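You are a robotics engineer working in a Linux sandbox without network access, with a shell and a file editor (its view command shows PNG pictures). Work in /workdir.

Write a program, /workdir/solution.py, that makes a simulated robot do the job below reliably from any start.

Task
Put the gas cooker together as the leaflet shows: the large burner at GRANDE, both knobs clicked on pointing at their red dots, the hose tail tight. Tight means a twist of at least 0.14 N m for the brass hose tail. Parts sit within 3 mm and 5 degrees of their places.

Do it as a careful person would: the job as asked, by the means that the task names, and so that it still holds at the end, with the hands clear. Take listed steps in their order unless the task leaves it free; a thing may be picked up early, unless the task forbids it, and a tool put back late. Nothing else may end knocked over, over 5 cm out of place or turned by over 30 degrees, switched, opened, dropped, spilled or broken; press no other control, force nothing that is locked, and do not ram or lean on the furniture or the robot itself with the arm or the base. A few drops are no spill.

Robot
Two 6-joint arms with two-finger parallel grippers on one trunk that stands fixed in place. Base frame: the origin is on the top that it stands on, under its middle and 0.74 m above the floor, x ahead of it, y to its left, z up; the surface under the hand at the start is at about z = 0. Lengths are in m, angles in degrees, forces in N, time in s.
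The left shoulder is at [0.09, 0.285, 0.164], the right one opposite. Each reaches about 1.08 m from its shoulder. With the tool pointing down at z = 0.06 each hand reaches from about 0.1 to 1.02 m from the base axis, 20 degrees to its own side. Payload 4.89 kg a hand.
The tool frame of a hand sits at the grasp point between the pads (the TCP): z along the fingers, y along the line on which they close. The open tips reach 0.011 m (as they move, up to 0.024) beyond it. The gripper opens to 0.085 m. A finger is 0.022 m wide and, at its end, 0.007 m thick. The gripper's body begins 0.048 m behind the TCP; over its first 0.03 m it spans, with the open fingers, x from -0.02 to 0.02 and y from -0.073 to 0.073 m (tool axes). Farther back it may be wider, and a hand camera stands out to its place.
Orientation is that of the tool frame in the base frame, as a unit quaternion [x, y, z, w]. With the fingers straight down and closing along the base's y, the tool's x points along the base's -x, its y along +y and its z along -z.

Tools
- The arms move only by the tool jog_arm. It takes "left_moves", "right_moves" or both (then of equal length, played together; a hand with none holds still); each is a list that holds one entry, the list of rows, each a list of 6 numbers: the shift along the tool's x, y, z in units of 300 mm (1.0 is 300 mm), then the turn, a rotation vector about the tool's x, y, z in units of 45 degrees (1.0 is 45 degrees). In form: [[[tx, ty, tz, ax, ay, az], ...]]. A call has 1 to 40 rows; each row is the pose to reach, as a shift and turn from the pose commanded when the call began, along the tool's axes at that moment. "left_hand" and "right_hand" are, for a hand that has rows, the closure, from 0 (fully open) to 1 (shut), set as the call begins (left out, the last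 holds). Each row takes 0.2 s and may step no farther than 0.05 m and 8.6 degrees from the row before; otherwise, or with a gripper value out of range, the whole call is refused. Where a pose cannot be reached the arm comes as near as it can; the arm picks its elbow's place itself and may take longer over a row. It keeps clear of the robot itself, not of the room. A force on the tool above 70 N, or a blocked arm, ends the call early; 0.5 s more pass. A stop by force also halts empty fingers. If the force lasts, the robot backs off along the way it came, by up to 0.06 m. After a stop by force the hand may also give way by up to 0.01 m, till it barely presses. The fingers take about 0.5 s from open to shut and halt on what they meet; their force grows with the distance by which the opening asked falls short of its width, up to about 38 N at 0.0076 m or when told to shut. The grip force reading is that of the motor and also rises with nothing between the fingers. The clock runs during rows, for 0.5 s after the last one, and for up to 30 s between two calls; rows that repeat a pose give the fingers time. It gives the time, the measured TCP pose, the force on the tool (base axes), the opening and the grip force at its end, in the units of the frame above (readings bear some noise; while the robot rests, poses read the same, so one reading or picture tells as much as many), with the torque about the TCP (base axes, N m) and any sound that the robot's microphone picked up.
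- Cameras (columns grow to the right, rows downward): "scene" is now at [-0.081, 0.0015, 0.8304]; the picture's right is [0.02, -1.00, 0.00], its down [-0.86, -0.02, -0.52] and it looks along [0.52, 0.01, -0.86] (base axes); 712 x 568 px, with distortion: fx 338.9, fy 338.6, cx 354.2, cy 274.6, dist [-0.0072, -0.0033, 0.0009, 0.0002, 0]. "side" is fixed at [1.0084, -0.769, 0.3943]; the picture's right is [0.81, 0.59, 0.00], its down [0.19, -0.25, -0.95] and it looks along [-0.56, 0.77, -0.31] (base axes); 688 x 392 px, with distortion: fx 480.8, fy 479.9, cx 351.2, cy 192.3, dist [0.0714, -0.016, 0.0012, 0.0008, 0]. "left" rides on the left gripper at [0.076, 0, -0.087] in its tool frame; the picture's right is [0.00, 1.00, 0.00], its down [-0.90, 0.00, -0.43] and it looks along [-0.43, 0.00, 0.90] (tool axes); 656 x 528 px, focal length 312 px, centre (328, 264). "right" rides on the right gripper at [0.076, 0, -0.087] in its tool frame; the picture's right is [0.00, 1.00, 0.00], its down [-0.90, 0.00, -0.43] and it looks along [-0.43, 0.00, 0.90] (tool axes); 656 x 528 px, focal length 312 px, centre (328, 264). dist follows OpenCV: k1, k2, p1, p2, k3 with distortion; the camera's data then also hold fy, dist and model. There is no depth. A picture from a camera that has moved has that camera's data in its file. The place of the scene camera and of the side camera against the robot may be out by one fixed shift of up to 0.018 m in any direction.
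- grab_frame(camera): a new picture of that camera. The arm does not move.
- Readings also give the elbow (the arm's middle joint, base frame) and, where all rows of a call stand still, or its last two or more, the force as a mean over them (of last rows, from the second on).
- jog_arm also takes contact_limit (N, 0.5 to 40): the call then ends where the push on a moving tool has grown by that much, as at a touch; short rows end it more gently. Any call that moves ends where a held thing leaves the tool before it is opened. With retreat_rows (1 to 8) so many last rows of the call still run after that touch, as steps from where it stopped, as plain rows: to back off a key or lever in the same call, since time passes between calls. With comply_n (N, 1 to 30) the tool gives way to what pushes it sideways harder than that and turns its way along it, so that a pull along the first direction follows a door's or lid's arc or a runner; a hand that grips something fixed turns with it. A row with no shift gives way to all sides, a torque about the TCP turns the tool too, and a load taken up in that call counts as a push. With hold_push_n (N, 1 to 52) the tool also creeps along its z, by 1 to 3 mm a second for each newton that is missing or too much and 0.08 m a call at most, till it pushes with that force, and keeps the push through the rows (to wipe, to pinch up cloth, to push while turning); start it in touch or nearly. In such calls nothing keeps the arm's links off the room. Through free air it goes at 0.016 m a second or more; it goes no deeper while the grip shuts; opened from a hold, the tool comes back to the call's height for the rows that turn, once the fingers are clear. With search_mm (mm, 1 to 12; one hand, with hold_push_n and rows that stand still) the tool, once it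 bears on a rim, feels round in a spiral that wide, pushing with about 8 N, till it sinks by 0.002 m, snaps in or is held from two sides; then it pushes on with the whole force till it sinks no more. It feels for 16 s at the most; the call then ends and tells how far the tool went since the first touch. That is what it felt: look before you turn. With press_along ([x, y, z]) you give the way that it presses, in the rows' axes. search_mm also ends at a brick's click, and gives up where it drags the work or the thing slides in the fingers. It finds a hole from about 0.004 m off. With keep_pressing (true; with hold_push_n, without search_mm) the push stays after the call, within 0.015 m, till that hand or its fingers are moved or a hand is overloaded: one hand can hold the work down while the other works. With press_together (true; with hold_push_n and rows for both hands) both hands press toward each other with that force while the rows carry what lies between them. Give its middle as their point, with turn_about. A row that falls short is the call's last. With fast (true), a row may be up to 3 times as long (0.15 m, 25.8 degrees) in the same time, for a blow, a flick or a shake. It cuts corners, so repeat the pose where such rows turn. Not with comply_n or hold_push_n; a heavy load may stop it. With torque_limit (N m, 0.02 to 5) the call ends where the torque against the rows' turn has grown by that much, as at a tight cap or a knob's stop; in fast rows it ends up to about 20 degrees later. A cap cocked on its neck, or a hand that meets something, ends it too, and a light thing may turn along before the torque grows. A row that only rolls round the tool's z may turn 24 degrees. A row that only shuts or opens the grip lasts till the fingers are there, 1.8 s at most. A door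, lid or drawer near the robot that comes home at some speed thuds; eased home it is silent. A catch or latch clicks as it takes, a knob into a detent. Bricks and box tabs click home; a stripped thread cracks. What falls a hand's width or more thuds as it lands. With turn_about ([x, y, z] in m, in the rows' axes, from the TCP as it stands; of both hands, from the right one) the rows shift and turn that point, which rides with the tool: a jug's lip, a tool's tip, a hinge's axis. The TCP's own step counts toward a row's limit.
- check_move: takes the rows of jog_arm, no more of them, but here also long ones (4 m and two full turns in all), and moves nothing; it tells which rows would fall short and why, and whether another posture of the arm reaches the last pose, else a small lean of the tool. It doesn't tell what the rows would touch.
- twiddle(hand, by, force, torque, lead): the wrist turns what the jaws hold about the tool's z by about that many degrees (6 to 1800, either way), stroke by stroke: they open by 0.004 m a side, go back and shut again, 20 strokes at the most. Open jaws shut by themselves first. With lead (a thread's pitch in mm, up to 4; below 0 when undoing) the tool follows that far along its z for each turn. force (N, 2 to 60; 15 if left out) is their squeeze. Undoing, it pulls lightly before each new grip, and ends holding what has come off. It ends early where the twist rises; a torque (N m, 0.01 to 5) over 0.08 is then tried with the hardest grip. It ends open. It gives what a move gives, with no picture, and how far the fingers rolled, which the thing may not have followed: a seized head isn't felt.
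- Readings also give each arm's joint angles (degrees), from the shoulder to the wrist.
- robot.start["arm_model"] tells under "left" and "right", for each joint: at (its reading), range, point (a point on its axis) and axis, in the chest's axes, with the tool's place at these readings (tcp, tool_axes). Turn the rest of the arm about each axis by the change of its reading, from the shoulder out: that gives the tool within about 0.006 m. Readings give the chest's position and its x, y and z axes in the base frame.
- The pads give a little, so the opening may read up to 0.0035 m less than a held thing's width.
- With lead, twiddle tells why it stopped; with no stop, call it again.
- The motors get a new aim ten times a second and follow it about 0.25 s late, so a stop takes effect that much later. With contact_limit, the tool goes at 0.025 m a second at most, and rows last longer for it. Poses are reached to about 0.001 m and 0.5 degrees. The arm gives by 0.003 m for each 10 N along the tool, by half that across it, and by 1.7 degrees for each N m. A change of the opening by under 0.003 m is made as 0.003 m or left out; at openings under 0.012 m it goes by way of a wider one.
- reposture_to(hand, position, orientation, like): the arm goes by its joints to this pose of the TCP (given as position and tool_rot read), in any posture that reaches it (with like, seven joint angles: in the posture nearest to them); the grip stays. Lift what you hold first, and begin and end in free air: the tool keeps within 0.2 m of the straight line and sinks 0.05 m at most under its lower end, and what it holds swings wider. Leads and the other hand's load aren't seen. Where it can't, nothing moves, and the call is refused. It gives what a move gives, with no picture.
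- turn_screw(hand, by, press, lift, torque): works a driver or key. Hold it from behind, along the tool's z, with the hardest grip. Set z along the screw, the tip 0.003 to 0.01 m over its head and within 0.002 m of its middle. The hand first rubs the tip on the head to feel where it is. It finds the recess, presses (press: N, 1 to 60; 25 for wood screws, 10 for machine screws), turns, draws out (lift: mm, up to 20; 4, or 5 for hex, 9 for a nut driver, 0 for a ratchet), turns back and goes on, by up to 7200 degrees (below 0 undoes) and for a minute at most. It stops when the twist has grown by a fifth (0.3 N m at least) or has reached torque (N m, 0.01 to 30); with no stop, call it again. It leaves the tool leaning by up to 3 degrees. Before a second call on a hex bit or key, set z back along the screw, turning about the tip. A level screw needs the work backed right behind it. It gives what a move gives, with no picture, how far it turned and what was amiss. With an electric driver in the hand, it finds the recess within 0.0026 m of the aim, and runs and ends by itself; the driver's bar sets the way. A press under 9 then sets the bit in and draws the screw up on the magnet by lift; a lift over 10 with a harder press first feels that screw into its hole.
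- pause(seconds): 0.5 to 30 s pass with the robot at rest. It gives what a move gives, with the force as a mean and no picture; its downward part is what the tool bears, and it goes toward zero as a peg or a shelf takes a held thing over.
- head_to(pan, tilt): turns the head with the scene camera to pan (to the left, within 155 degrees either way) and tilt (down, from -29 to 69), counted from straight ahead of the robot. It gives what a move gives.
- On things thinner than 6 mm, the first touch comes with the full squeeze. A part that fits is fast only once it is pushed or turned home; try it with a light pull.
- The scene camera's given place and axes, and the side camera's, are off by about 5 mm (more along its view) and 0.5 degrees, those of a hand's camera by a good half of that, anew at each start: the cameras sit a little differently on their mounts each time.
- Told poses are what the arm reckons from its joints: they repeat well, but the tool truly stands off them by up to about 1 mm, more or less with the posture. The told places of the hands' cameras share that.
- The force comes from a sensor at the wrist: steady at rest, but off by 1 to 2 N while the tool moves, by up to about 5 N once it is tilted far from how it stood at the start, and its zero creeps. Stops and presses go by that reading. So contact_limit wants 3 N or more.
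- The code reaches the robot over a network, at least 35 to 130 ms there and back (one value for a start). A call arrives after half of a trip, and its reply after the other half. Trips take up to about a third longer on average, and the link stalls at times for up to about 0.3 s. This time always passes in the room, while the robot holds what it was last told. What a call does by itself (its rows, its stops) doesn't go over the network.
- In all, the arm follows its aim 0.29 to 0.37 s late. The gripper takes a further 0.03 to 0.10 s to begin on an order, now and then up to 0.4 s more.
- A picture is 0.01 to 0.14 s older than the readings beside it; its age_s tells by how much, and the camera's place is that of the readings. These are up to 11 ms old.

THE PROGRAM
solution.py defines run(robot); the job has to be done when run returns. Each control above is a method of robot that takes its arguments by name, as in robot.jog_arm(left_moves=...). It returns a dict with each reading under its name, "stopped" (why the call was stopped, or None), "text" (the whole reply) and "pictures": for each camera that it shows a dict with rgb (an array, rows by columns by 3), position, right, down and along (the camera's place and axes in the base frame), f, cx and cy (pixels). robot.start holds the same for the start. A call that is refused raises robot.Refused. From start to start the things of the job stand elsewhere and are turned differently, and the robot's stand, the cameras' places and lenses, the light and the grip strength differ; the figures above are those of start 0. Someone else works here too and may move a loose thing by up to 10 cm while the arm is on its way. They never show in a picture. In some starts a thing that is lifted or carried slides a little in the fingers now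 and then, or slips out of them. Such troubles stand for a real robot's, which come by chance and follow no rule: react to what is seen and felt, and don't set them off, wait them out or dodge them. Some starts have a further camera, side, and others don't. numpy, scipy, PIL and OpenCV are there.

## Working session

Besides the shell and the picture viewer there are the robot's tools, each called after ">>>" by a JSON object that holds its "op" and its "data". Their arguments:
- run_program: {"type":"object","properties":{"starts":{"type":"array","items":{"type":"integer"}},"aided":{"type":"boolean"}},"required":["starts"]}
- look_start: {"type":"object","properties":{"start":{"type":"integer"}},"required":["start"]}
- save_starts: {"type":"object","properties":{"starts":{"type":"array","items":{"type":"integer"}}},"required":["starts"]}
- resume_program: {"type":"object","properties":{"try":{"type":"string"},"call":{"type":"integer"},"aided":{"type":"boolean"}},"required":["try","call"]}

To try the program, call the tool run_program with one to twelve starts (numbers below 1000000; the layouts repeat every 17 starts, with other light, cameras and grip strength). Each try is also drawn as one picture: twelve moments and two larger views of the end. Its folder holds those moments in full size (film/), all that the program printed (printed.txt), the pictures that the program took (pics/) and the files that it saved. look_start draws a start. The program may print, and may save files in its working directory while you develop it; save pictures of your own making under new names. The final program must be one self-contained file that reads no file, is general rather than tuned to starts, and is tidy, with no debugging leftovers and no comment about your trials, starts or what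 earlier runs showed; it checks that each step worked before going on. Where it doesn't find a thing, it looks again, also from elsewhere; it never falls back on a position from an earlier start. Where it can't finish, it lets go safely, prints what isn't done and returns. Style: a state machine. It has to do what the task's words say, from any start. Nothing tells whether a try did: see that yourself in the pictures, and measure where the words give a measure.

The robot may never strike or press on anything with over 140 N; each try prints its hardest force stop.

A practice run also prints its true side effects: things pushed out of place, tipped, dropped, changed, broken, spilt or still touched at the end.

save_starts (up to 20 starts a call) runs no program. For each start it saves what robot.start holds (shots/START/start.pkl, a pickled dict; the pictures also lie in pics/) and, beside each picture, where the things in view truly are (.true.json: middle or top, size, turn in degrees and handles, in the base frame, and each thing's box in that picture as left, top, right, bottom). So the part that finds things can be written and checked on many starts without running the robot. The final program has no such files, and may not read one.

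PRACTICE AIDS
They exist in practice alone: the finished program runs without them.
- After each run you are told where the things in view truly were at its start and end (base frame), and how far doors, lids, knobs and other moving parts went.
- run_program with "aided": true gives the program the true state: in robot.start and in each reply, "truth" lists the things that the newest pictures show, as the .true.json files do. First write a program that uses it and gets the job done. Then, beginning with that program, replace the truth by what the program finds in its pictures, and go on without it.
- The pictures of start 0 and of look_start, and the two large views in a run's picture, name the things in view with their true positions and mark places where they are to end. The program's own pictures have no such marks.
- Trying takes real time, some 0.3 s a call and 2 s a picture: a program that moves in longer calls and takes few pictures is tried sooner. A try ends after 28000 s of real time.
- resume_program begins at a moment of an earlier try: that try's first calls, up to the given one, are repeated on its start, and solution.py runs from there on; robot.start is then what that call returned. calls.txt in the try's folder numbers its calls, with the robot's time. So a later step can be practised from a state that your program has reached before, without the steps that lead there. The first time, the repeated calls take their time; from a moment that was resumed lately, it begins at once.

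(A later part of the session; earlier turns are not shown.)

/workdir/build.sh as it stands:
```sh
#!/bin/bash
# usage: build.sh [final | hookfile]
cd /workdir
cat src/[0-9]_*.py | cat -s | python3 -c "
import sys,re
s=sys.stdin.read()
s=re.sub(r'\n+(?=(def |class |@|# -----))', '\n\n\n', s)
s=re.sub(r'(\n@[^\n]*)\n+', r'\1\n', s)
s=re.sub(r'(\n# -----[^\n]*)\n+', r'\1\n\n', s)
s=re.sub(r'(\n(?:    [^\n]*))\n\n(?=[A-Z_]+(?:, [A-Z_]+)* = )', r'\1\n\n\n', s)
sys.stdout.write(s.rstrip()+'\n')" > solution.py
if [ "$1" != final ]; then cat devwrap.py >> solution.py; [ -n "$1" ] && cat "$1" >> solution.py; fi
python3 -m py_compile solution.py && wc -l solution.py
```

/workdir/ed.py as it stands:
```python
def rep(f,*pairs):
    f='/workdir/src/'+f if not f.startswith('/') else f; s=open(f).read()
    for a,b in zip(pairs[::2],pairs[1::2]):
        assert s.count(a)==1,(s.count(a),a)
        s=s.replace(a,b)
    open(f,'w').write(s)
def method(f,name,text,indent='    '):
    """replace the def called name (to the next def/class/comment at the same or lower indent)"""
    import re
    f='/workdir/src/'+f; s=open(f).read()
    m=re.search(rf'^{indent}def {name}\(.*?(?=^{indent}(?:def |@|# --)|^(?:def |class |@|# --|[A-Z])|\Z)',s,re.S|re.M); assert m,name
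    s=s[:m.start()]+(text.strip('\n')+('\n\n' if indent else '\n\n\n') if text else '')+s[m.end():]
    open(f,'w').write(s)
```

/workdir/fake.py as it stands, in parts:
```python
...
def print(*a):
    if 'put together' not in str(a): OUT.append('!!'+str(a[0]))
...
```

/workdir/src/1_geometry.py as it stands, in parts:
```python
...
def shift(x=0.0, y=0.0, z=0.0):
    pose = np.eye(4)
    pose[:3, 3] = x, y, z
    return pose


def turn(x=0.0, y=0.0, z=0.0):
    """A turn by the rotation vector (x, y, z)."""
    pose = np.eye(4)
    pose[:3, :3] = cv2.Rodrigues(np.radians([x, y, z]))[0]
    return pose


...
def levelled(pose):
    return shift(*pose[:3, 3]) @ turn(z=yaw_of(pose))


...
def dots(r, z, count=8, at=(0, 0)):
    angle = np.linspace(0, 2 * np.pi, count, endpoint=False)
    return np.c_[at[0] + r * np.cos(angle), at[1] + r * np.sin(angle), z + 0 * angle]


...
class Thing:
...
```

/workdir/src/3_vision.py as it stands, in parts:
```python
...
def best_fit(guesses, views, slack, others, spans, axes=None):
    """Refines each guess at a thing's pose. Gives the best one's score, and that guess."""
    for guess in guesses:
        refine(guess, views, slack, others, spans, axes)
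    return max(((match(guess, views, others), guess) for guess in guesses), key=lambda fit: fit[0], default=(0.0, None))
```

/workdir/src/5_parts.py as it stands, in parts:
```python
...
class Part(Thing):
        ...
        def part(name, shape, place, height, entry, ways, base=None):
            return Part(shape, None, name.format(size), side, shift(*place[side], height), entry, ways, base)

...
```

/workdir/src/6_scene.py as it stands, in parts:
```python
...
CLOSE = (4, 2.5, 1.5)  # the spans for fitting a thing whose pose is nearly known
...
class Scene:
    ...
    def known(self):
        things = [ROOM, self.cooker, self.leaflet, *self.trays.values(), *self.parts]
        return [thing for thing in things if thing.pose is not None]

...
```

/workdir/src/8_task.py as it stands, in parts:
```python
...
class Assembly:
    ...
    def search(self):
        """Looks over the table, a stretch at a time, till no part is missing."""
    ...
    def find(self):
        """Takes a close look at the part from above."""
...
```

View /workdir/view/a.png

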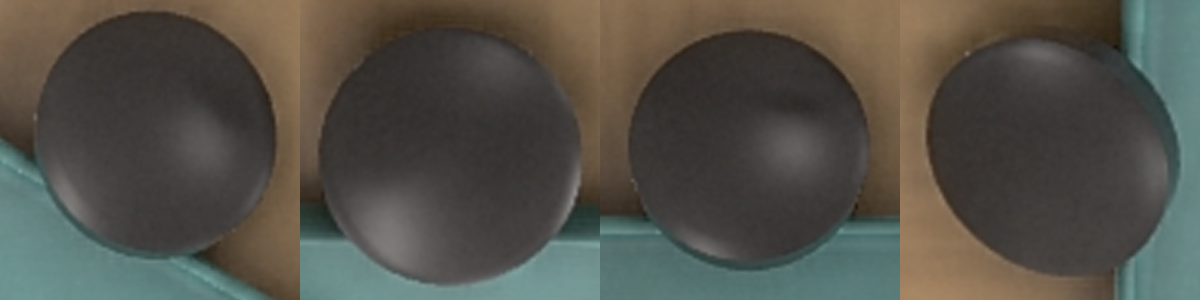

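```bash
cd /workdir && python3 - <<'EOF'
from ed import *
method('6_scene.py','measure','''
    def measure(self, part, views):
        """Fits a part, tilt and all, to close pictures from different sides. Gives the score."""
        middle = shift(*part.shape.edges[:, :3].mean(0))
        tilts = [turn(*tilt) for tilt in np.r_[dots(0, 0, 1), dots(12, 0, 6), dots(24, 0, 10)]]
        guesses = [Thing(part.shape, part.pose)]
        guesses += [Thing(part.shape, levelled(part.pose @ middle) @ tilt @ inv(middle)) for tilt in tilts]
        others = [thing for thing in self.known() if thing is not part]
        for _ in range(2):
            score, best = best_fit(guesses, views, (3, 3, 3, 8, 8, 5 if part.shape.period else 0.01), others, CLOSE)
            guesses = [best]
        part.pose = best.pose
        return score
''')
EOF
cat > summ.py <<'EOF'
import sys,glob,re
for d in sorted(glob.glob(f'/workdir/runs/{sys.argv[1]}_start*'),key=lambda s:int(s.split('start')[-1])):
    try: L=open(d+'/log.txt').read().split('\n')
    except FileNotFoundError: print(d,'no log'); continue
    k=int(d.split('start')[-1]); st=''; out=[]
    for i,l in enumerate(L):
        if l[:1].isupper(): st=' '.join(l.split()[:-2]).replace('the ','').replace("burner's ",'').replace('burner ','')
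        if 'TROUBLE' in l or 'REFUSED' in l: out.append(f'\n    {i+1} {st}: {l.strip()[8:90]}')
        if re.search('thud|crack|scrape|clatter|blocked',l): out.append(f'\n    {i+1} {st}: {l[l.find("[\'"):][:120]}')
        m=re.search(r"in axes', array\(\[(.*?)\]",l)
    fin=[[float(x) for x in l[l.find('[')+1:-1].split()] for l in L if l.startswith('  final')]
    t=[l.split()[1] for l in L if l.startswith('   #') and ' t' in l][-1]
    print(k,f'(L{k%17})',t,len(fin),[round(max(abs(f[j]) for f in fin),1) for j in range(4)] if fin else '',''.join(out))
EOF
./build.sh
```

```text
1631 solution.py
```

>>> {"op": "run_program", "data": {"starts": [0,4,6,8,12,13,14,15,16,24,26,27]}}

```text
start 0: the program ran to its end; ended at 530 s after 262 calls; force stops 0; side effects: none; picture: runs/019_start0/film.png
truly, at the start (base frame, m): gas cooker body middle [0.502, -0.023, 0.04], turned 93.0 degrees; steel drip dish middle [0.573, -0.389, 0.01], turned 93.0 degrees; large burner head middle [0.535, -0.276, 0.017], turned 93.0 degrees; large brass flame ring middle [0.453, -0.28, 0.012], turned 93.0 degrees; large black burner cap middle [0.258, -0.308, 0.007], turned -151.0 degrees; black pan support middle [0.422, -0.401, 0.031], turned 93.0 degrees; steel drip dish middle [0.557, 0.34, 0.01], turned 90.0 degrees; small burner head middle [0.504, 0.243, 0.016], turned -57.0 degrees; small brass flame ring middle [0.443, 0.225, 0.012], turned 90.0 degrees; small black burner cap middle [0.302, 0.229, 0.009], turned 156.0 degrees; black pan support middle [0.405, 0.344, 0.031], turned 90.0 degrees; black cooker knob middle [0.615, -0.266, 0.015], turned 73.0 degrees; black cooker knob middle [0.605, 0.22, 0.015], turned 110.0 degrees; brass hose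 tail middle [0.627, 0.278, 0.023], turned 90.0 degrees; small burner tray middle [0.485, 0.3, 0.007], turned 90.0 degrees; gas cooker leaflet middle [0.182, -0.032, 0.133], turned 85.0 degrees
truly, at the end (base frame, m): gas cooker body middle [0.502, -0.023, 0.04], turned 93.0 degrees; steel drip dish middle [0.545, -0.242, 0.03], turned 102.0 degrees; large burner head middle [0.535, -0.276, 0.017], turned 93.0 degrees; large brass flame ring middle [0.453, -0.28, 0.012], turned 93.0 degrees; large black burner cap middle [0.258, -0.308, 0.007], turned -151.0 degrees; black pan support middle [0.422, -0.401, 0.031], turned 93.0 degrees; steel drip dish middle [0.557, 0.34, 0.01], turned 90.0 degrees; small burner head middle [0.504, 0.243, 0.016], turned -57.0 degrees; small brass flame ring middle [0.443, 0.225, 0.012], turned 90.0 degrees; small black burner cap middle [0.449, -0.026, 0.073], turned 129.0 degrees; black pan support middle [0.405, 0.344, 0.031], turned 90.0 degrees; black cooker knob middle [0.615, -0.266, 0.015], turned 73.0 degrees; black cooker knob middle [0.605, 0.22, 0.015], turned 110.0 degrees; brass hose tail middle [0.627, 0.278, 0.023], turned 90.0 degrees
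the large burner's drip dish: stopped in row 7 (right hand): the held thing left the tool; the commanded pose is now the measured one
the large burner's drip dish: it is not where it was seen
the large burner's drip dish: not to be seen: the large burner's drip dish
the large burner's drip dish: not to be seen: the large burner's drip dish
the large burner's drip dish: not to be seen: the large burner's drip dish
the large burner's drip dish: not to be seen: the large burner's drip dish
the large burner's drip dish: not to be seen: the large burner's drip dish
the large burner's drip dish: not to be seen: the large burner's drip dish
Not done: the large burner's drip dish, the small burner's drip dish, the small burner head, the large burner head, the large flame ring, the small flame ring, the small burner cap, the large burner cap, the large burner's pan support, the small burner's pan support, the large burner's knob, the small burner's knob, the hose tail

start 4: the program ran to its end; ended at 691 s after 373 calls; force stops 5, the hardest at 205 N; side effects: none; picture: runs/019_start4/film.png
truly, at the start (base frame, m): gas cooker body middle [0.508, -0.081, 0.04], turned 3.0 degrees; steel drip dish middle [0.562, -0.497, 0.01], turned 91.0 degrees; large burner head middle [0.527, -0.383, 0.017], turned 91.0 degrees; large brass flame ring middle [0.446, -0.385, 0.012], turned 91.0 degrees; large black burner cap middle [0.247, -0.429, 0.007], turned 43.0 degrees; black pan support middle [0.41, -0.505, 0.031], turned 91.0 degrees; steel drip dish middle [0.568, 0.233, 0.01], turned 91.0 degrees; small burner head middle [0.538, 0.118, 0.017], turned 91.0 degrees; small brass flame ring middle [0.456, 0.116, 0.012], turned 91.0 degrees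; small black burner cap middle [0.279, 0.139, 0.007], turned 23.0 degrees; black pan support middle [0.416, 0.235, 0.031], turned 91.0 degrees; black cooker knob middle [0.607, -0.376, 0.015], turned 71.0 degrees; black cooker knob middle [0.618, 0.114, 0.015], turned 111.0 degrees; brass hose tail middle [0.639, 0.172, 0.023], turned 91.0 degrees; small burner tray middle [0.496, 0.192, 0.007], turned 91.0 degrees; large burner tray middle [0.489, -0.459, 0.007], turned 91.0 degrees
truly, at the end (base frame, m): gas cooker body middle [0.508, -0.081, 0.04], turned 3.0 degrees; steel drip dish middle [0.419, -0.077, 0.072], turned 155.0 degrees; large burner head middle [0.419, -0.077, 0.079], turned 126.0 degrees; large brass flame ring middle [0.419, -0.078, 0.092], turned 124.0 degrees; large black burner cap middle [0.419, -0.078, 0.1], turned 106.0 degrees; black pan support middle [0.419, -0.078, 0.093], turned -177.0 degrees; steel drip dish middle [0.595, -0.067, 0.072], turned 64.0 degrees; small burner head middle [0.595, -0.067, 0.079], turned 64.0 degrees; small brass flame ring middle [0.595, -0.067, 0.092], turned 94.0 degrees; small black burner cap middle [0.595, -0.066, 0.1], turned 28.0 degrees; black pan support middle [0.595, -0.067, 0.093], turned 94.0 degrees; black cooker knob middle [0.469, -0.183, 0.079], turned 3.0 degrees; black cooker knob middle [0.559, -0.177, 0.079], turned 4.0 degrees; brass hose tail middle [0.612, 0.045, 0.019], turned -5.0 degrees
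the hose tail: it does not get tight
the hose tail: stopped in row 2 (left hand): the force on the tool passed its limit at 205 N (the readings are from after the stop); the commanded pose is now the measured one
the hose tail: stopped in row 2 (left hand): the force on the tool passed its limit at 78 N (the readings are from after the stop); the commanded pose is now the measured one
the hose tail: stopped in row 2 (left hand): the force on the tool passed its limit at 70 N (the readings are from after the stop); the commanded pose is now the measured one
the hose tail: stopped in row 2 (left hand): the force on the tool passed its limit at 81 N (the readings are from after the stop); the commanded pose is now the measured one
the hose tail: it has been moved
the hose tail: stopped in row 2 (left hand): the force on the tool passed its limit at 70 N (the readings are from after the stop); the commanded pose is now the measured one
the hose tail: it has been moved
Not done: the hose tail

start 6: the program ran to its end; ended at 643 s after 290 calls; force stops 0; side effects: none; picture: runs/019_start6/film.png
truly, at the start (base frame, m): gas cooker body middle [0.506, -0.077, 0.04], turned 177.0 degrees; steel drip dish middle [0.557, -0.4, 0.01], turned 90.0 degrees; large burner head middle [0.525, -0.285, 0.017], turned 90.0 degrees; large brass flame ring middle [0.443, -0.285, 0.012], turned 90.0 degrees; large black burner cap middle [0.363, -0.285, 0.012], turned 90.0 degrees; black pan support middle [0.405, -0.404, 0.031], turned 90.0 degrees; steel drip dish middle [0.557, 0.34, 0.01], turned 90.0 degrees; small burner head middle [0.488, 0.228, 0.016], turned -31.0 degrees; small brass flame ring middle [0.504, 0.162, 0.008], turned -176.0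 degrees; small black burner cap middle [0.344, 0.205, 0.013], turned 85.0 degrees; black pan support middle [0.405, 0.344, 0.031], turned 90.0 degrees; black cooker knob middle [0.605, -0.28, 0.015], turned 70.0 degrees; black cooker knob middle [0.605, 0.22, 0.015], turned 110.0 degrees; brass hose tail middle [0.627, 0.278, 0.023], turned 90.0 degrees; small burner tray middle [0.485, 0.3, 0.007], turned 90.0 degrees; large burner tray middle [0.485, -0.36, 0.007], turned 90.0 degrees
truly, at the end (base frame, m): gas cooker body middle [0.506, -0.077, 0.04], turned 177.0 degrees; steel drip dish middle [0.593, -0.091, 0.072], turned 117.0 degrees; large burner head middle [0.594, -0.09, 0.079], turned 118.0 degrees; large brass flame ring middle [0.594, -0.09, 0.092], turned 117.0 degrees; large black burner cap middle [0.595, -0.09, 0.1], turned 87.0 degrees; black pan support middle [0.595, -0.091, 0.093], turned 87.0 degrees; steel drip dish middle [0.417, -0.082, 0.072], turned 27.0 degrees; small burner head middle [0.417, -0.081, 0.079], turned -64.0 degrees; small brass flame ring middle [0.418, -0.081, 0.092], turned 160.0 degrees; small black burner cap middle [0.418, -0.081, 0.1], turned 52.0 degrees; black pan support middle [0.418, -0.082, 0.093], turned -3.0 degrees; black cooker knob middle [0.556, 0.02, 0.079], turned 177.0 degrees; black cooker knob middle [0.466, 0.024, 0.079], turned 177.0 degrees; brass hose tail middle [0.37, -0.187, 0.087], turned 19.0 degrees
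the small burner's pan support: stopped in row 4 (left hand): the held thing left the tool; the commanded pose is now the measured one
The cooker is put together.

start 8: the program ran to its end; ended at 680 s after 308 calls; force stops 0; side effects: none; picture: runs/019_start8/film.png
truly, at the start (base frame, m): gas cooker body middle [0.509, -0.026, 0.04], turned 94.0 degrees; steel drip dish middle [0.557, -0.4, 0.01], turned 90.0 degrees; large burner head middle [0.525, -0.285, 0.017], turned 90.0 degrees; large brass flame ring middle [0.443, -0.285, 0.012], turned 90.0 degrees; large black burner cap middle [0.259, -0.308, 0.007], turned 70.0 degrees; black pan support middle [0.405, -0.404, 0.031], turned 90.0 degrees; steel drip dish middle [0.557, 0.34, 0.01], turned 90.0 degrees; small burner head middle [0.525, 0.225, 0.017], turned 90.0 degrees; small brass flame ring middle [0.423, 0.244, 0.012], turned 151.0 degrees; small black burner cap middle [0.344, 0.21, 0.011], turned -13.0 degrees; black pan support middle [0.405, 0.344, 0.031], turned 90.0 degrees; black cooker knob middle [0.605, -0.28, 0.015], turned 70.0 degrees; black cooker knob middle [0.605, 0.22, 0.015], turned 110.0 degrees; brass hose tail middle [0.627, 0.278, 0.023], turned 90.0 degrees; small burner tray middle [0.485, 0.3, 0.007], turned 90.0 degrees; large burner tray middle [0.485, -0.36, 0.007], turned 90.0 degrees
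truly, at the end (base frame, m): gas cooker body middle [0.509, -0.026, 0.04], turned 94.0 degrees; steel drip dish middle [0.506, -0.114, 0.072], turned 124.0 degrees; large burner head middle [0.507, -0.114, 0.079], turned 125.0 degrees; large brass flame ring middle [0.507, -0.114, 0.092], turned 125.0 degrees; large black burner cap middle [0.507, -0.114, 0.1], turned 105.0 degrees; black pan support middle [0.506, -0.114, 0.093], turned 95.0 degrees; steel drip dish middle [0.493, 0.061, 0.072], turned 64.0 degrees; small burner head middle [0.493, 0.062, 0.079], turned 65.0 degrees; small brass flame ring middle [0.493, 0.062, 0.092], turned 125.0 degrees; small black burner cap middle [0.493, 0.062, 0.1], turned -8.0 degrees; black pan support middle [0.491, 0.061, 0.093], turned 95.0 degrees; black cooker knob middle [0.611, -0.063, 0.079], turned 94.0 degrees; black cooker knob middle [0.604, 0.026, 0.079], turned 95.0 degrees; brass hose tail middle [0.382, 0.095, 0.087], turned 65.0 degrees
the large burner's drip dish: it has been moved
The cooker is put together.

start 12: the program ran to its end; ended at 680 s after 335 calls; force stops 0; side effects: none; picture: runs/019_start12/film.png
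truly, at the start (base frame, m): gas cooker body middle [0.51, -0.026, 0.04], turned 94.0 degrees; steel drip dish middle [0.572, -0.391, 0.01], turned 89.0 degrees; large burner head middle [0.543, -0.275, 0.017], turned 89.0 degrees; large brass flame ring middle [0.461, -0.273, 0.012], turned 89.0 degrees; large black burner cap middle [0.381, -0.271, 0.012], turned 89.0 degrees; black pan support middle [0.42, -0.391, 0.031], turned 89.0 degrees; steel drip dish middle [0.557, 0.34, 0.01], turned 90.0 degrees; small burner head middle [0.525, 0.225, 0.017], turned 90.0 degrees; small brass flame ring middle [0.443, 0.225, 0.012], turned 90.0 degrees; small black burner cap middle [0.266, 0.212, 0.007], turned 136.0 degrees; black pan support middle [0.405, 0.344, 0.031], turned 90.0 degrees; black cooker knob middle [0.623, -0.272, 0.015], turned 69.0 degrees; black cooker knob middle [0.605, 0.22, 0.015], turned 110.0 degrees; brass hose tail middle [0.627, 0.278, 0.023], turned 90.0 degrees; large burner tray middle [0.501, -0.349, 0.007], turned 89.0 degrees; small burner tray middle [0.485, 0.3, 0.007], turned 90.0 degrees
truly, at the end (base frame, m): gas cooker body middle [0.51, -0.026, 0.04], turned 94.0 degrees; steel drip dish middle [0.507, -0.115, 0.072], turned 122.0 degrees; large burner head middle [0.507, -0.115, 0.079], turned 91.0 degrees; large brass flame ring middle [0.508, -0.116, 0.092], turned 93.0 degrees; large black burner cap middle [0.508, -0.116, 0.1], turned 122.0 degrees; black pan support middle [0.506, -0.115, 0.093], turned 94.0 degrees; steel drip dish middle [0.495, 0.061, 0.072], turned 63.0 degrees; small burner head middle [0.495, 0.06, 0.079], turned 64.0 degrees; small black burner cap middle [0.495, 0.06, 0.1], turned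 115.0 degrees; black pan support middle [0.495, 0.061, 0.093], turned 94.0 degrees; black cooker knob middle [0.611, -0.065, 0.079], turned 94.0 degrees; black cooker knob middle [0.605, 0.025, 0.079], turned 94.0 degrees; brass hose tail middle [0.384, 0.096, 0.087], turned 65.0 degrees
truly, parts that move: brown mailer left inner wall turns from 90 (shut) to 0 (open) degrees: 0 at the start, 0 to 0 on the way, 0 at the end
The cooker is put together.

start 13: the program ran to its end; ended at 653 s after 301 calls; force stops 0; side effects: none; picture: runs/019_start13/film.png
truly, at the start (base frame, m): gas cooker body middle [0.446, 0.033, 0.04], turned 92.0 degrees; steel drip dish middle [0.57, -0.347, 0.01], turned 86.0 degrees; large burner head middle [0.545, -0.23, 0.017], turned 86.0 degrees; large brass flame ring middle [0.464, -0.225, 0.012], turned 86.0 degrees; large black burner cap middle [0.384, -0.22, 0.012], turned 86.0 degrees; black pan support middle [0.418, -0.341, 0.031], turned 86.0 degrees; steel drip dish middle [0.557, 0.39, 0.01], turned 90.0 degrees; small burner head middle [0.525, 0.275, 0.017], turned 90.0 degrees; small brass flame ring middle [0.443, 0.275, 0.012], turned 90.0 degrees; small black burner cap middle [0.337, 0.265, 0.013], turned 170.0 degrees; black pan support middle [0.405, 0.394, 0.031], turned 90.0 degrees; black cooker knob middle [0.626, -0.23, 0.015], turned 66.0 degrees; black cooker knob middle [0.605, 0.27, 0.015], turned 110.0 degrees; brass hose tail middle [0.627, 0.328, 0.023], turned 90.0 degrees; small burner tray middle [0.485, 0.35, 0.007], turned 90.0 degrees; large burner tray middle [0.501, -0.303, 0.007], turned 86.0 degrees
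truly, at the end (base frame, m): gas cooker body middle [0.446, 0.033, 0.04], turned 92.0 degrees; steel drip dish middle [0.441, -0.056, 0.072], turned 115.0 degrees; large burner head middle [0.44, -0.055, 0.079], turned 119.0 degrees; large brass flame ring middle [0.44, -0.055, 0.092], turned 118.0 degrees; large black burner cap middle [0.44, -0.056, 0.1], turned 89.0 degrees; black pan support middle [0.441, -0.056, 0.093], turned 92.0 degrees; steel drip dish middle [0.433, 0.12, 0.072], turned 71.0 degrees; small burner head middle [0.433, 0.12, 0.079], turned 61.0 degrees; small brass flame ring middle [0.434, 0.121, 0.092], turned 63.0 degrees; small black burner cap middle [0.433, 0.12, 0.1], turned 143.0 degrees; black pan support middle [0.431, 0.121, 0.093], turned 93.0 degrees; black cooker knob middle [0.546, -0.008, 0.079], turned 93.0 degrees; black cooker knob middle [0.543, 0.082, 0.079], turned 92.0 degrees; brass hose tail middle [0.323, 0.158, 0.087], turned 67.0 degrees
The cooker is put together.

start 14: the program ran to its end; ended at 720 s after 315 calls; force stops 0; side effects: none; picture: runs/019_start14/film.png
truly, at the start (base frame, m): gas cooker body middle [0.493, -0.03, 0.04], turned -99.0 degrees; steel drip dish middle [0.557, -0.4, 0.01], turned 90.0 degrees; large burner head middle [0.525, -0.285, 0.017], turned 90.0 degrees; large brass flame ring middle [0.435, -0.275, 0.012], turned -179.0 degrees; large black burner cap middle [0.363, -0.285, 0.012], turned 90.0 degrees; black pan support middle [0.405, -0.404, 0.031], turned 90.0 degrees; steel drip dish middle [0.557, 0.34, 0.01], turned 90.0 degrees; small burner head middle [0.525, 0.225, 0.017], turned 90.0 degrees; small brass flame ring middle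 [0.443, 0.225, 0.012], turned 90.0 degrees; small black burner cap middle [0.363, 0.225, 0.012], turned 90.0 degrees; black pan support middle [0.405, 0.344, 0.031], turned 90.0 degrees; black cooker knob middle [0.605, -0.28, 0.015], turned 70.0 degrees; black cooker knob middle [0.605, 0.22, 0.015], turned 110.0 degrees; brass hose tail middle [0.627, 0.278, 0.023], turned 90.0 degrees; small burner tray middle [0.485, 0.3, 0.007], turned 90.0 degrees; large burner tray middle [0.485, -0.36, 0.007], turned 90.0 degrees
truly, at the end (base frame, m): gas cooker body middle [0.493, -0.03, 0.04], turned -99.0 degrees; steel drip dish middle [0.516, 0.055, 0.072], turned 141.0 degrees; large burner head middle [0.516, 0.055, 0.079], turned 113.0 degrees; large brass flame ring middle [0.517, 0.055, 0.092], turned -157.0 degrees; large black burner cap middle [0.517, 0.056, 0.1], turned 111.0 degrees; black pan support middle [0.516, 0.056, 0.093], turned 171.0 degrees; steel drip dish middle [0.489, -0.12, 0.072], turned 51.0 degrees; small burner head middle [0.489, -0.119, 0.079], turned 50.0 degrees; small brass flame ring middle [0.489, -0.118, 0.092], turned 51.0 degrees; small black burner cap middle [0.488, -0.119, 0.1], turned 53.0 degrees; black pan support middle [0.489, -0.119, 0.093], turned -9.0 degrees; black cooker knob middle [0.403, 0.029, 0.079], turned -99.0 degrees; black cooker knob middle [0.389, -0.059, 0.079], turned -99.0 degrees; brass hose tail middle [0.589, -0.177, 0.087], turned 54.0 degrees
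The cooker is put together.

start 15: the program ran to its end; ended at 608 s after 281 calls; force stops 0; side effects: none; picture: runs/019_start15/film.png
truly, at the start (base frame, m): gas cooker body middle [0.498, 0.03, 0.04], turned 92.0 degrees; steel drip dish middle [0.574, -0.366, 0.01], turned 166.0 degrees; large burner head middle [0.525, -0.235, 0.017], turned 90.0 degrees; large brass flame ring middle [0.443, -0.235, 0.012], turned 90.0 degrees; large black burner cap middle [0.363, -0.235, 0.012], turned 90.0 degrees; black pan support middle [0.405, -0.354, 0.031], turned 90.0 degrees; steel drip dish middle [0.557, 0.39, 0.01], turned 90.0 degrees; small burner head middle [0.525, 0.275, 0.017], turned 90.0 degrees; small brass flame ring middle [0.467, 0.294, 0.012], turned -81.0 degrees; small black burner cap middle [0.363, 0.275, 0.012], turned 90.0 degrees; black pan support middle [0.405, 0.394, 0.031], turned 90.0 degrees; black cooker knob middle [0.605, -0.23, 0.015], turned 70.0 degrees; black cooker knob middle [0.605, 0.27, 0.015], turned 110.0 degrees; brass hose tail middle [0.627, 0.328, 0.023], turned 90.0 degrees; small burner tray middle [0.485, 0.35, 0.007], turned 90.0 degrees; gas cooker leaflet middle [0.185, 0.016, 0.133], turned 96.0 degrees
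truly, at the end (base frame, m): gas cooker body middle [0.498, 0.03, 0.04], turned 92.0 degrees; steel drip dish middle [0.492, -0.059, 0.072], turned -161.0 degrees; large burner head middle [0.492, -0.059, 0.079], turned 123.0 degrees; large brass flame ring middle [0.491, -0.058, 0.092], turned 122.0 degrees; large black burner cap middle [0.491, -0.059, 0.1], turned 92.0 degrees; black pan support middle [0.492, -0.059, 0.093], turned 92.0 degrees; steel drip dish middle [0.485, 0.117, 0.072], turned 61.0 degrees; small burner head middle [0.486, 0.117, 0.079], turned 62.0 degrees; small brass flame ring middle [0.486, 0.117, 0.092], turned -109.0 degrees; small black burner cap middle [0.486, 0.117, 0.1], turned 62.0 degrees; black pan support middle [0.486, 0.117, 0.093], turned 92.0 degrees; black cooker knob middle [0.598, -0.012, 0.079], turned 92.0 degrees; black cooker knob middle [0.595, 0.078, 0.079], turned 92.0 degrees; brass hose tail middle [0.376, 0.155, 0.087], turned 67.0 degrees
The cooker is put together.

start 16: the program ran to its end; ended at 608 s after 294 calls; force stops 0; side effects: none; picture: runs/019_start16/film.png
truly, at the start (base frame, m): gas cooker body middle [0.483, 0.009, 0.04], turned 94.0 degrees; steel drip dish middle [0.557, -0.35, 0.01], turned 90.0 degrees; large burner head middle [0.525, -0.235, 0.017], turned 90.0 degrees; large brass flame ring middle [0.443, -0.235, 0.012], turned 90.0 degrees; large black burner cap middle [0.228, -0.261, 0.007], turned -34.0 degrees; black pan support middle [0.405, -0.354, 0.031], turned 90.0 degrees; steel drip dish middle [0.557, 0.39, 0.01], turned 90.0 degrees; small burner head middle [0.502, 0.264, 0.016], turned 157.0 degrees; small brass flame ring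 middle [0.443, 0.275, 0.012], turned 90.0 degrees; small black burner cap middle [0.267, 0.287, 0.007], turned -102.0 degrees; black pan support middle [0.425, 0.402, 0.031], turned 178.0 degrees; black cooker knob middle [0.605, -0.23, 0.015], turned 70.0 degrees; black cooker knob middle [0.605, 0.27, 0.015], turned 110.0 degrees; brass hose tail middle [0.627, 0.328, 0.023], turned 90.0 degrees; small burner tray middle [0.485, 0.35, 0.007], turned 90.0 degrees; large burner tray middle [0.485, -0.31, 0.007], turned 90.0 degrees
truly, at the end (base frame, m): gas cooker body middle [0.483, 0.009, 0.04], turned 94.0 degrees; steel drip dish middle [0.479, -0.079, 0.072], turned 125.0 degrees; large burner head middle [0.48, -0.079, 0.079], turned 94.0 degrees; large brass flame ring middle [0.48, -0.079, 0.092], turned 93.0 degrees; large black burner cap middle [0.481, -0.08, 0.1], turned -30.0 degrees; black pan support middle [0.481, -0.079, 0.093], turned 94.0 degrees; steel drip dish middle [0.468, 0.096, 0.072], turned 64.0 degrees; small burner head middle [0.468, 0.096, 0.079], turned 131.0 degrees; small brass flame ring middle [0.468, 0.097, 0.092], turned 56.0 degrees; small black burner cap middle [0.468, 0.097, 0.1], turned -127.0 degrees; black pan support middle [0.469, 0.096, 0.093], turned 94.0 degrees; black cooker knob middle [0.585, -0.029, 0.079], turned 94.0 degrees; black cooker knob middle [0.579, 0.061, 0.079], turned 94.0 degrees; brass hose tail middle [0.358, 0.131, 0.087], turned -86.0 degrees
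the small flame ring: it has been moved
The cooker is put together.

start 24: the program ran to its end; ended at 631 s after 284 calls; force stops 0; side effects: none; picture: runs/019_start24/film.png
truly, at the start (base frame, m): gas cooker body middle [0.461, -0.044, 0.04], turned 88.0 degrees; steel drip dish middle [0.557, -0.4, 0.01], turned 90.0 degrees; large burner head middle [0.525, -0.285, 0.017], turned 90.0 degrees; large brass flame ring middle [0.443, -0.285, 0.012], turned 90.0 degrees; large black burner cap middle [0.301, -0.322, 0.01], turned -96.0 degrees; black pan support middle [0.405, -0.404, 0.031], turned 90.0 degrees; steel drip dish middle [0.563, 0.342, 0.01], turned 91.0 degrees; small burner head middle [0.531, 0.204, 0.017], turned 44.0 degrees; small brass flame ring middle [0.459, 0.233, 0.012], turned -75.0 degrees; small black burner cap middle [0.386, 0.24, 0.011], turned -63.0 degrees; black pan support middle [0.411, 0.342, 0.031], turned 91.0 degrees; black cooker knob middle [0.605, -0.28, 0.015], turned 70.0 degrees; black cooker knob middle [0.614, 0.223, 0.015], turned 111.0 degrees; brass hose tail middle [0.635, 0.281, 0.023], turned 91.0 degrees; large burner tray middle [0.485, -0.36, 0.007], turned 90.0 degrees; small burner tray middle [0.492, 0.3, 0.007], turned 91.0 degrees
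truly, at the end (base frame, m): gas cooker body middle [0.461, -0.044, 0.04], turned 88.0 degrees; steel drip dish middle [0.449, -0.132, 0.072], turned 118.0 degrees; large burner head middle [0.449, -0.131, 0.079], turned 118.0 degrees; large brass flame ring middle [0.449, -0.132, 0.092], turned 118.0 degrees; large black burner cap middle [0.449, -0.132, 0.1], turned -70.0 degrees; black pan support middle [0.45, -0.132, 0.093], turned 88.0 degrees; steel drip dish middle [0.454, 0.044, 0.072], turned 60.0 degrees; small burner head middle [0.454, 0.045, 0.079], turned 13.0 degrees; small brass flame ring middle [0.454, 0.045, 0.092], turned -107.0 degrees; small black burner cap middle [0.455, 0.044, 0.1], turned -95.0 degrees; black pan support middle [0.455, 0.044, 0.093], turned 88.0 degrees; black cooker knob middle [0.558, -0.092, 0.079], turned 88.0 degrees; black cooker knob middle [0.561, -0.002, 0.079], turned 89.0 degrees; brass hose tail middle [0.348, 0.09, 0.087], turned -82.0 degrees
the survey: there is no free way to a pose
the survey: there is no free way to a pose
the survey: there is no free way to a pose
the survey: there is no free way to a pose
the survey: there is no free way to a pose
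the survey: there is no free way to a pose
the survey: there is no free way to a pose
The cooker is put together.

start 26: the program ran to its end; ended at 582 s after 279 calls; force stops 0; side effects: none; picture: runs/019_start26/film.png
truly, at the start (base frame, m): gas cooker body middle [0.471, -0.023, 0.04], turned 93.0 degrees; steel drip dish middle [0.554, -0.402, 0.01], turned 88.0 degrees; large burner head middle [0.526, -0.286, 0.017], turned 88.0 degrees; large brass flame ring middle [0.444, -0.284, 0.012], turned 88.0 degrees; large black burner cap middle [0.364, -0.281, 0.012], turned 88.0 degrees; black pan support middle [0.402, -0.402, 0.031], turned 88.0 degrees; steel drip dish middle [0.557, 0.34, 0.01], turned 90.0 degrees; small burner head middle [0.525, 0.225, 0.017], turned 90.0 degrees; small brass flame ring middle [0.443, 0.225, 0.012], turned 90.0 degrees; small black burner cap middle [0.274, 0.259, 0.007], turned 158.0 degrees; black pan support middle [0.405, 0.344, 0.031], turned 90.0 degrees; black cooker knob middle [0.606, -0.284, 0.015], turned 68.0 degrees; black cooker knob middle [0.605, 0.22, 0.015], turned 110.0 degrees; brass hose tail middle [0.627, 0.278, 0.023], turned 90.0 degrees; small burner tray middle [0.485, 0.3, 0.007], turned 90.0 degrees; large burner tray middle [0.483, -0.36, 0.007], turned 88.0 degrees
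truly, at the end (base frame, m): gas cooker body middle [0.471, -0.023, 0.04], turned 93.0 degrees; steel drip dish middle [0.467, -0.112, 0.072], turned 121.0 degrees; large burner head middle [0.466, -0.112, 0.079], turned 121.0 degrees; large brass flame ring middle [0.467, -0.111, 0.092], turned 121.0 degrees; large black burner cap middle [0.467, -0.112, 0.1], turned 121.0 degrees; black pan support middle [0.466, -0.112, 0.093], turned 93.0 degrees; steel drip dish middle [0.458, 0.065, 0.072], turned 63.0 degrees; small burner head middle [0.458, 0.064, 0.079], turned 62.0 degrees; small brass flame ring middle [0.458, 0.064, 0.092], turned 63.0 degrees; small black burner cap middle [0.458, 0.064, 0.1], turned 132.0 degrees; black pan support middle [0.459, 0.065, 0.093], turned 93.0 degrees; black cooker knob middle [0.572, -0.063, 0.079], turned 92.0 degrees; black cooker knob middle [0.568, 0.026, 0.079], turned 93.0 degrees; brass hose tail middle [0.348, 0.101, 0.087], turned 68.0 degrees
The cooker is put together.

start 27: the program ran to its end; ended at 706 s after 331 calls; force stops 0; side effects: none; picture: runs/019_start27/film.png
truly, at the start (base frame, m): gas cooker body middle [0.498, -0.078, 0.04], turned 94.0 degrees; steel drip dish middle [0.557, -0.45, 0.01], turned 90.0 degrees; large burner head middle [0.525, -0.335, 0.017], turned 90.0 degrees; large brass flame ring middle [0.443, -0.335, 0.012], turned 90.0 degrees; large black burner cap middle [0.363, -0.335, 0.012], turned 90.0 degrees; black pan support middle [0.405, -0.454, 0.031], turned 90.0 degrees; steel drip dish middle [0.557, 0.29, 0.01], turned 90.0 degrees; small burner head middle [0.525, 0.175, 0.017], turned 90.0 degrees; small brass flame ring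 middle [0.471, 0.156, 0.013], turned 180.0 degrees; small black burner cap middle [0.306, 0.169, 0.009], turned 12.0 degrees; black pan support middle [0.405, 0.294, 0.031], turned 90.0 degrees; black cooker knob middle [0.605, -0.33, 0.015], turned 70.0 degrees; black cooker knob middle [0.605, 0.17, 0.015], turned 110.0 degrees; brass hose tail middle [0.627, 0.228, 0.023], turned 90.0 degrees; small burner tray middle [0.485, 0.25, 0.007], turned 90.0 degrees; large burner tray middle [0.485, -0.41, 0.007], turned 90.0 degrees
truly, at the end (base frame, m): gas cooker body middle [0.498, -0.078, 0.04], turned 94.0 degrees; steel drip dish middle [0.495, -0.166, 0.072], turned 124.0 degrees; large burner head middle [0.495, -0.167, 0.079], turned 124.0 degrees; large brass flame ring middle [0.495, -0.166, 0.092], turned 123.0 degrees; large black burner cap middle [0.495, -0.166, 0.1], turned 123.0 degrees; black pan support middle [0.495, -0.166, 0.093], turned 94.0 degrees; steel drip dish middle [0.483, 0.01, 0.072], turned 64.0 degrees; small burner head middle [0.482, 0.01, 0.079], turned 64.0 degrees; small brass flame ring middle [0.483, 0.01, 0.092], turned 153.0 degrees; small black burner cap middle [0.483, 0.01, 0.1], turned 22.0 degrees; black pan support middle [0.483, 0.009, 0.093], turned 94.0 degrees; black cooker knob middle [0.6, -0.116, 0.079], turned 94.0 degrees; black cooker knob middle [0.593, -0.026, 0.079], turned 94.0 degrees; brass hose tail middle [0.372, 0.044, 0.087], turned 65.0 degrees
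the large burner's pan support: the fingers did not close on it
The cooker is put together.
```

```bash
cd /workdir && python3 summ.py 019 | cut -c1-150 | awk '!s[substr($0,10)]++'; n=$(grep -n "^FIND the hose" runs/019_start4/log.txt | head -1 | cut -d: -f1); sed -n "$n,$((n+62))p" runs/019_start4/log.txt | cut -c1-330
```

```text
0 (L0) t530 0  
    143 CARRY large drip dish: stopped in row 7 (right hand): the held thing left the tool; the commanded pose is
    154 FIND large drip dish: it is not where it was seen
    237 NEXT large drip dish: not to be seen: the large burner's drip dish
4 (L4) t691 12 [1.3, 1.2, 1.2, 0.6] 
    645 SCREW hose tail: it does not get tight
    673 TAKE hose tail: stopped in row 2 (left hand): the force on the tool passed its limit at 205 N (the
    689 APPROACH hose tail: stopped in row 2 (left hand): the force on the tool passed its limit at 78 N (the 
    704 APPROACH hose tail: stopped in row 2 (left hand): the force on the tool passed its limit at 70 N (the 
    719 APPROACH hose tail: stopped in row 2 (left hand): the force on the tool passed its limit at 81 N (the 
    741 APPROACH hose tail: it has been moved
6 (L6) t643 13 [1.4, 0.6, 1.6, 0.8] 
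    445 TAKE small pan support: stopped in row 4 (left hand): the held thing left the tool; the commanded pose is 
8 (L8) t680 13 [1.8, 1.0, 2.1, 0.7] 
    94 APPROACH large drip dish: it has been moved
12 (L12) t680 13 [1.5, 0.8, 1.1, 0.4] 
13 (L13) t653 13 [2.2, 1.2, 1.1, 1.0] 
14 (L14) t720 13 [1.6, 1.5, 2.2, 1.2] 
15 (L15) t608 13 [1.1, 1.0, 2.5, 0.4] 
16 (L16) t608 13 [1.1, 1.0, 1.9, 1.1] 
    288 APPROACH small flame ring: it has been moved
24 (L7) t631 13 [1.2, 0.6, 0.6, 0.8] 
    630 SLIDE: there is no free way to a pose
26 (L9) t582 13 [1.1, 0.4, 1.2, 0.4] 
27 (L10) t706 13 [0.8, 1.3, 2.0, 0.4] 
    488 TAKE large pan support: the fingers did not close on it
FIND the hose tail cpu 59
   #281 t505 jog l n2  [ 558.3 -177.7  170.2] F [-0.6, -0.7, -0.1] Tz 0.0 w 85.1 pan 40.3 j7 -45.9 
   #282 t508 jog l n9 {'left_hand': 0.0} [668.8 121.6 169.1] F [0.3, -0.1, 0.5] Tz 0.0 w 85.1 pan 17.4 j7 -42.2 
   #283 t509 jog l n3  [668.  121.7 109. ] F [0.2, -0.7, 0.5] Tz -0.01 w 85.1 pan 17.4 j7 -42.3 
   #284 look 68
     fit  0.74 v1 (638.5,171.7,3.5) y0.0 t0.2 moved [ 0.6  0.2  0.3  0.2 -0.2  0. ]
APPROACH the hose tail cpu 59
     grip cost 4.7 own 0.0 lean 0 yaw 0 open 39 cpu 0.4
   #285 t512 jog l n9 {'left_hand': 0.54} [637.5 171.6  75.3] F [0.2, -0.5, 0.2] Tz 0.01 w 39.3 pan 11.0 j7 11.1 
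   #286 look 69
     fit  0.59 v1 (638.6,172.1,3.7) y0.0 t0.3 moved [ 0.1 -0.7  0.3 -0.1  0.1 -0. ]
     fit  0.65 v2 (638.5,171.9,3.9) y0.0 t0.2 moved [-0.1 -0.1  0.2  0.1 -0.   0. ]
     fit  0.65 v2 (638.5,172.0,3.9) y0.0 t0.2 moved [ 0.   0.  -0.   0.  -0.1  0. ]
     grip cost 4.0 own 0.0 lean 0 yaw 0 open 39 cpu 0.1
TAKE the hose tail cpu 60
   #287 t514 jog l n2 {'left_hand': 0.54} [638.9 172.4  71.1] F [0.0, -0.7, 0.8] Tz 0.0 w 39.3 pan 10.9 j7 11.0 
   #288 t516 jog l n9 {'contact_limit': 5} [638.2 171.4  31.3] F [0.1, -0.9, 1.1] Tz 0.0 w 39.3 pan 11.0 j7 10.6 
   #289 t518 jog l n3 {'left_hand': 1.0} [638.3 171.4  31.2] F [-0.1, -0.6, 1.4] Tz 0.0 w 22.8 pan 11.0 j7 10.6 
   #290 t519 jog l n4  [638.2 171.6  50.7] F [0.0, -0.5, -0.4] Tz 0.0 w 22.8 pan 11.0 j7 10.6 
CARRY the hose tail cpu 60
   #291 t521 jog l n5  [649.6  32.6 131.5] F [-0.4, -0.2, 0.2] Tz 0.0 w 22.8 pan 22.4 j7 -3.9 
SET the hose tail cpu 60
   #292 look 70
     fit  0.21 v1 (650.0,32.5,104.3) y-26.3 t0.3 moved ('in axes', array([-0.1,  0. , -0.1,  0. ,  0.1, -0. ]))
     fit  0.36 v1 (652.3,31.5,99.8) y-26.3 t2.5 moved ('in axes', array([-3. ,  0.2,  4.4,  0.3,  2.9, -0. ]))
     fit cooker 0.59 v1 (509.0,-98.7,0.0) y3.8 t0.0 moved [-0.1  0.6  0.  -0.  -0.   0.1]
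   #293 t523 jog l n6  [625.8  46.1 113.9] F [0.1, -0.3, 0.0] Tz 0.02 w 22.8 pan 22.1 j7 -4.2 
   #294 t525 jog l n7 {'contact_limit': 5} [625.8  45.3 104.7] F [0.2, -0.8, 1.4] Tz 0.01 w 22.8 pan 22.2 j7 -4.1 ["stopped in row 7 (left hand): the force on the tool changed by as much as was asked; the commanded pose now lies on the row's line, as far along as the tool got"]
  misfit [0.1 5.2 0.2 0. ]
SCREW the hose tail cpu 60
   #295 t545 twi l n0 {'by': 1800, 'lead': 1.25, 'torque': 0.25} [625.4  44.9 102.2] F [0.0, -0.9, 1.1] Tz 0.02 w 0.0 pan 22.2 j7 25.9 ['fingers rolled: 150.0', 'strokes: 2', 'stopped: the grip shut on nothing']
   #296 t547 twi l n0 {'by': 1800, 'lead': 1.25, 'torque': 0.25} [625.4  44.9 102.2] F [0.4, -0.6, 1.0] Tz 0.02 w 0.0 pan 22.2 j7 25.9 ['fingers rolled: 0.0', 'strokes: 0', 'stopped: the jaws are shut, and hold nothing']
   #297 t549 twi l n0 {'by': 1800, 'lead': 1.25, 'torque': 0.25} [625.4  44.9 102.2] F [0.2, -1.1, 0.7] Tz 0.01 w 0.0 pan 22.2 j7 25.9 ['fingers rolled: 0.0', 'strokes: 0', 'stopped: the jaws are shut, and hold nothing']
   #298 t551 twi l n0 {'by': 1800, 'lead': 1.25, 'torque': 0.21} [625.4  44.9 102.2] F [-0.1, -0.9, 0.8] Tz 0.02 w 0.0 pan 22.2 j7 25.9 ['fingers rolled: 0.0', 'strokes: 0', 'stopped: the jaws are shut, and hold nothing']
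   #299 t554 twi l n0 {'by': 1800, 'lead': 1.25, 'torque': 0.18} [625.4  44.9 102.2] F [-0.1, -1.0, 0.8] Tz 0.02 w 0.0 pan 22.2 j7 25.9 ['fingers rolled: 0.0', 'strokes: 0', 'stopped: the jaws are shut, and hold nothing']
  TROUBLE it does not get tight
RECOVER the hose tail cpu 60
   #300 t555 jog l n2  [625.8  44.5 110.1] F [0.1, 0.4, 0.2] Tz -0.01 w 0.0 pan 22.2 j7 25.9 
   #301 t556 jog l n4  [638.1 171.3 110. ] F [-0.1, -0.2, 0.8] Tz -0.01 w 0.0 pan 10.9 j7 10.5 
   #302 t557 jog l n3  [638.6 171.8  60.6] F [0.2, -0.4, 0.8] Tz 0.02 w 0.0 pan 10.9 j7 10.5 
   #303 t560 jog l n8 {'contact_limit': 4} [638.6 171.6  30.9] F [0.3, 0.0, 0.9] Tz -0.01 w 0.0 pan 11.1 j7 10.7 
   #304 t561 jog l n3 {'left_hand': 0.54} [638.6 171.6  30.9] F [0.0, -0.2, 1.0] Tz 0.0 w 38.9 pan 11.1 j7 10.7 
   #305 t562 jog l n4  [638.  171.6  75.9] F [-0.2, 0.0, 0.0] Tz 0.0 w 38.9 pan 11.1 j7 10.7 
NEXT the hose tail cpu 61
FIND the hose tail cpu 61
   #306 t564 jog l n3 {'left_hand': 0.0} [700.  171.5 104.6] F [-0.3, -0.2, 0.4] Tz 0.01 w 85.1 pan 9.3 j7 9.1 
   #307 look 71
     fit  0.79 v1 (611.8,45.4,1.8) y-0.0 t0.8 moved [ 0.5 -0.6 -1.2 -0.8  0.2 -0. ]
     fit  0.04 v1 (611.9,69.4,3.1) y-0.0 t0.5 moved [ 0.7 -0.6  0.1 -0.5 -0.1 -0. ]
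APPROACH the hose tail cpu 61
     grip cost 97.1 own 2.0 lean 0 yaw -0 open 32 cpu 0.5
   #308 t566 jog l n2  [699.7 171.6 110.1] F [-0.4, -0.3, 0.5] Tz 0.0 w 85.1 pan 9.3 j7 9.1 
   #309 t567 jog l n5 {'left_hand': 0.63} [612.   46.7 110.2] F [0.8, 0.0, 0.0] Tz 0.01 w 31.7 pan 22.2 j7 22.2 
   #310 t568 jog l n2  [612.5  45.2  82.8] F [-3.2, 3.3, 21.6] Tz -0.02 w 32.0 pan 22.1 j7 21.9 
   #311 t569 jog l n2  [612.4  43.2  82.4] F [-8.2, -0.4, 39.5] Tz -0.04 w 33.7 pan 22.0 j7 21.7 
   #312 t570 jog l n2  [612.4  46.7  82.3] F [-13.6, 3.9, 56.4] Tz -0.25 w 32.7 pan 21.8 j7 21.4 
   #313 look 72
     fit  0.59 v1 (610.9,45.3,0.9) y0.0 t0.4 moved [ 1.1 -0.1 -1.   0.6 -0.6  0. ]
     fit  0.58 v2 (611.4,44.5,0.1) y0.0 t0.4 moved [ 0.5 -0.8 -0.7 -0.2  0.6  0. ]
     fit  0.57 v2 (611.4,44.5,0.1) y0.0 t0.5 moved [ 0. -0. -0. -0. -0.  0.]
     grip cost 114.4 own 2.0 lean 0 yaw 0 open 32 cpu 0.4
TAKE the hose tail cpu 62
   #314 t573 jog l n2 {'left_hand': 0.63} [609.6  48.9  51.6] F [-0.3, 0.9, 1.6] Tz -0.02 w 31.7 pan 22.2 j7 22.2 ['stopped in row 2 (left hand): the force on the tool passed its limit at 205 N (the readings are from after the stop); the commanded pose is now the measured one']
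```

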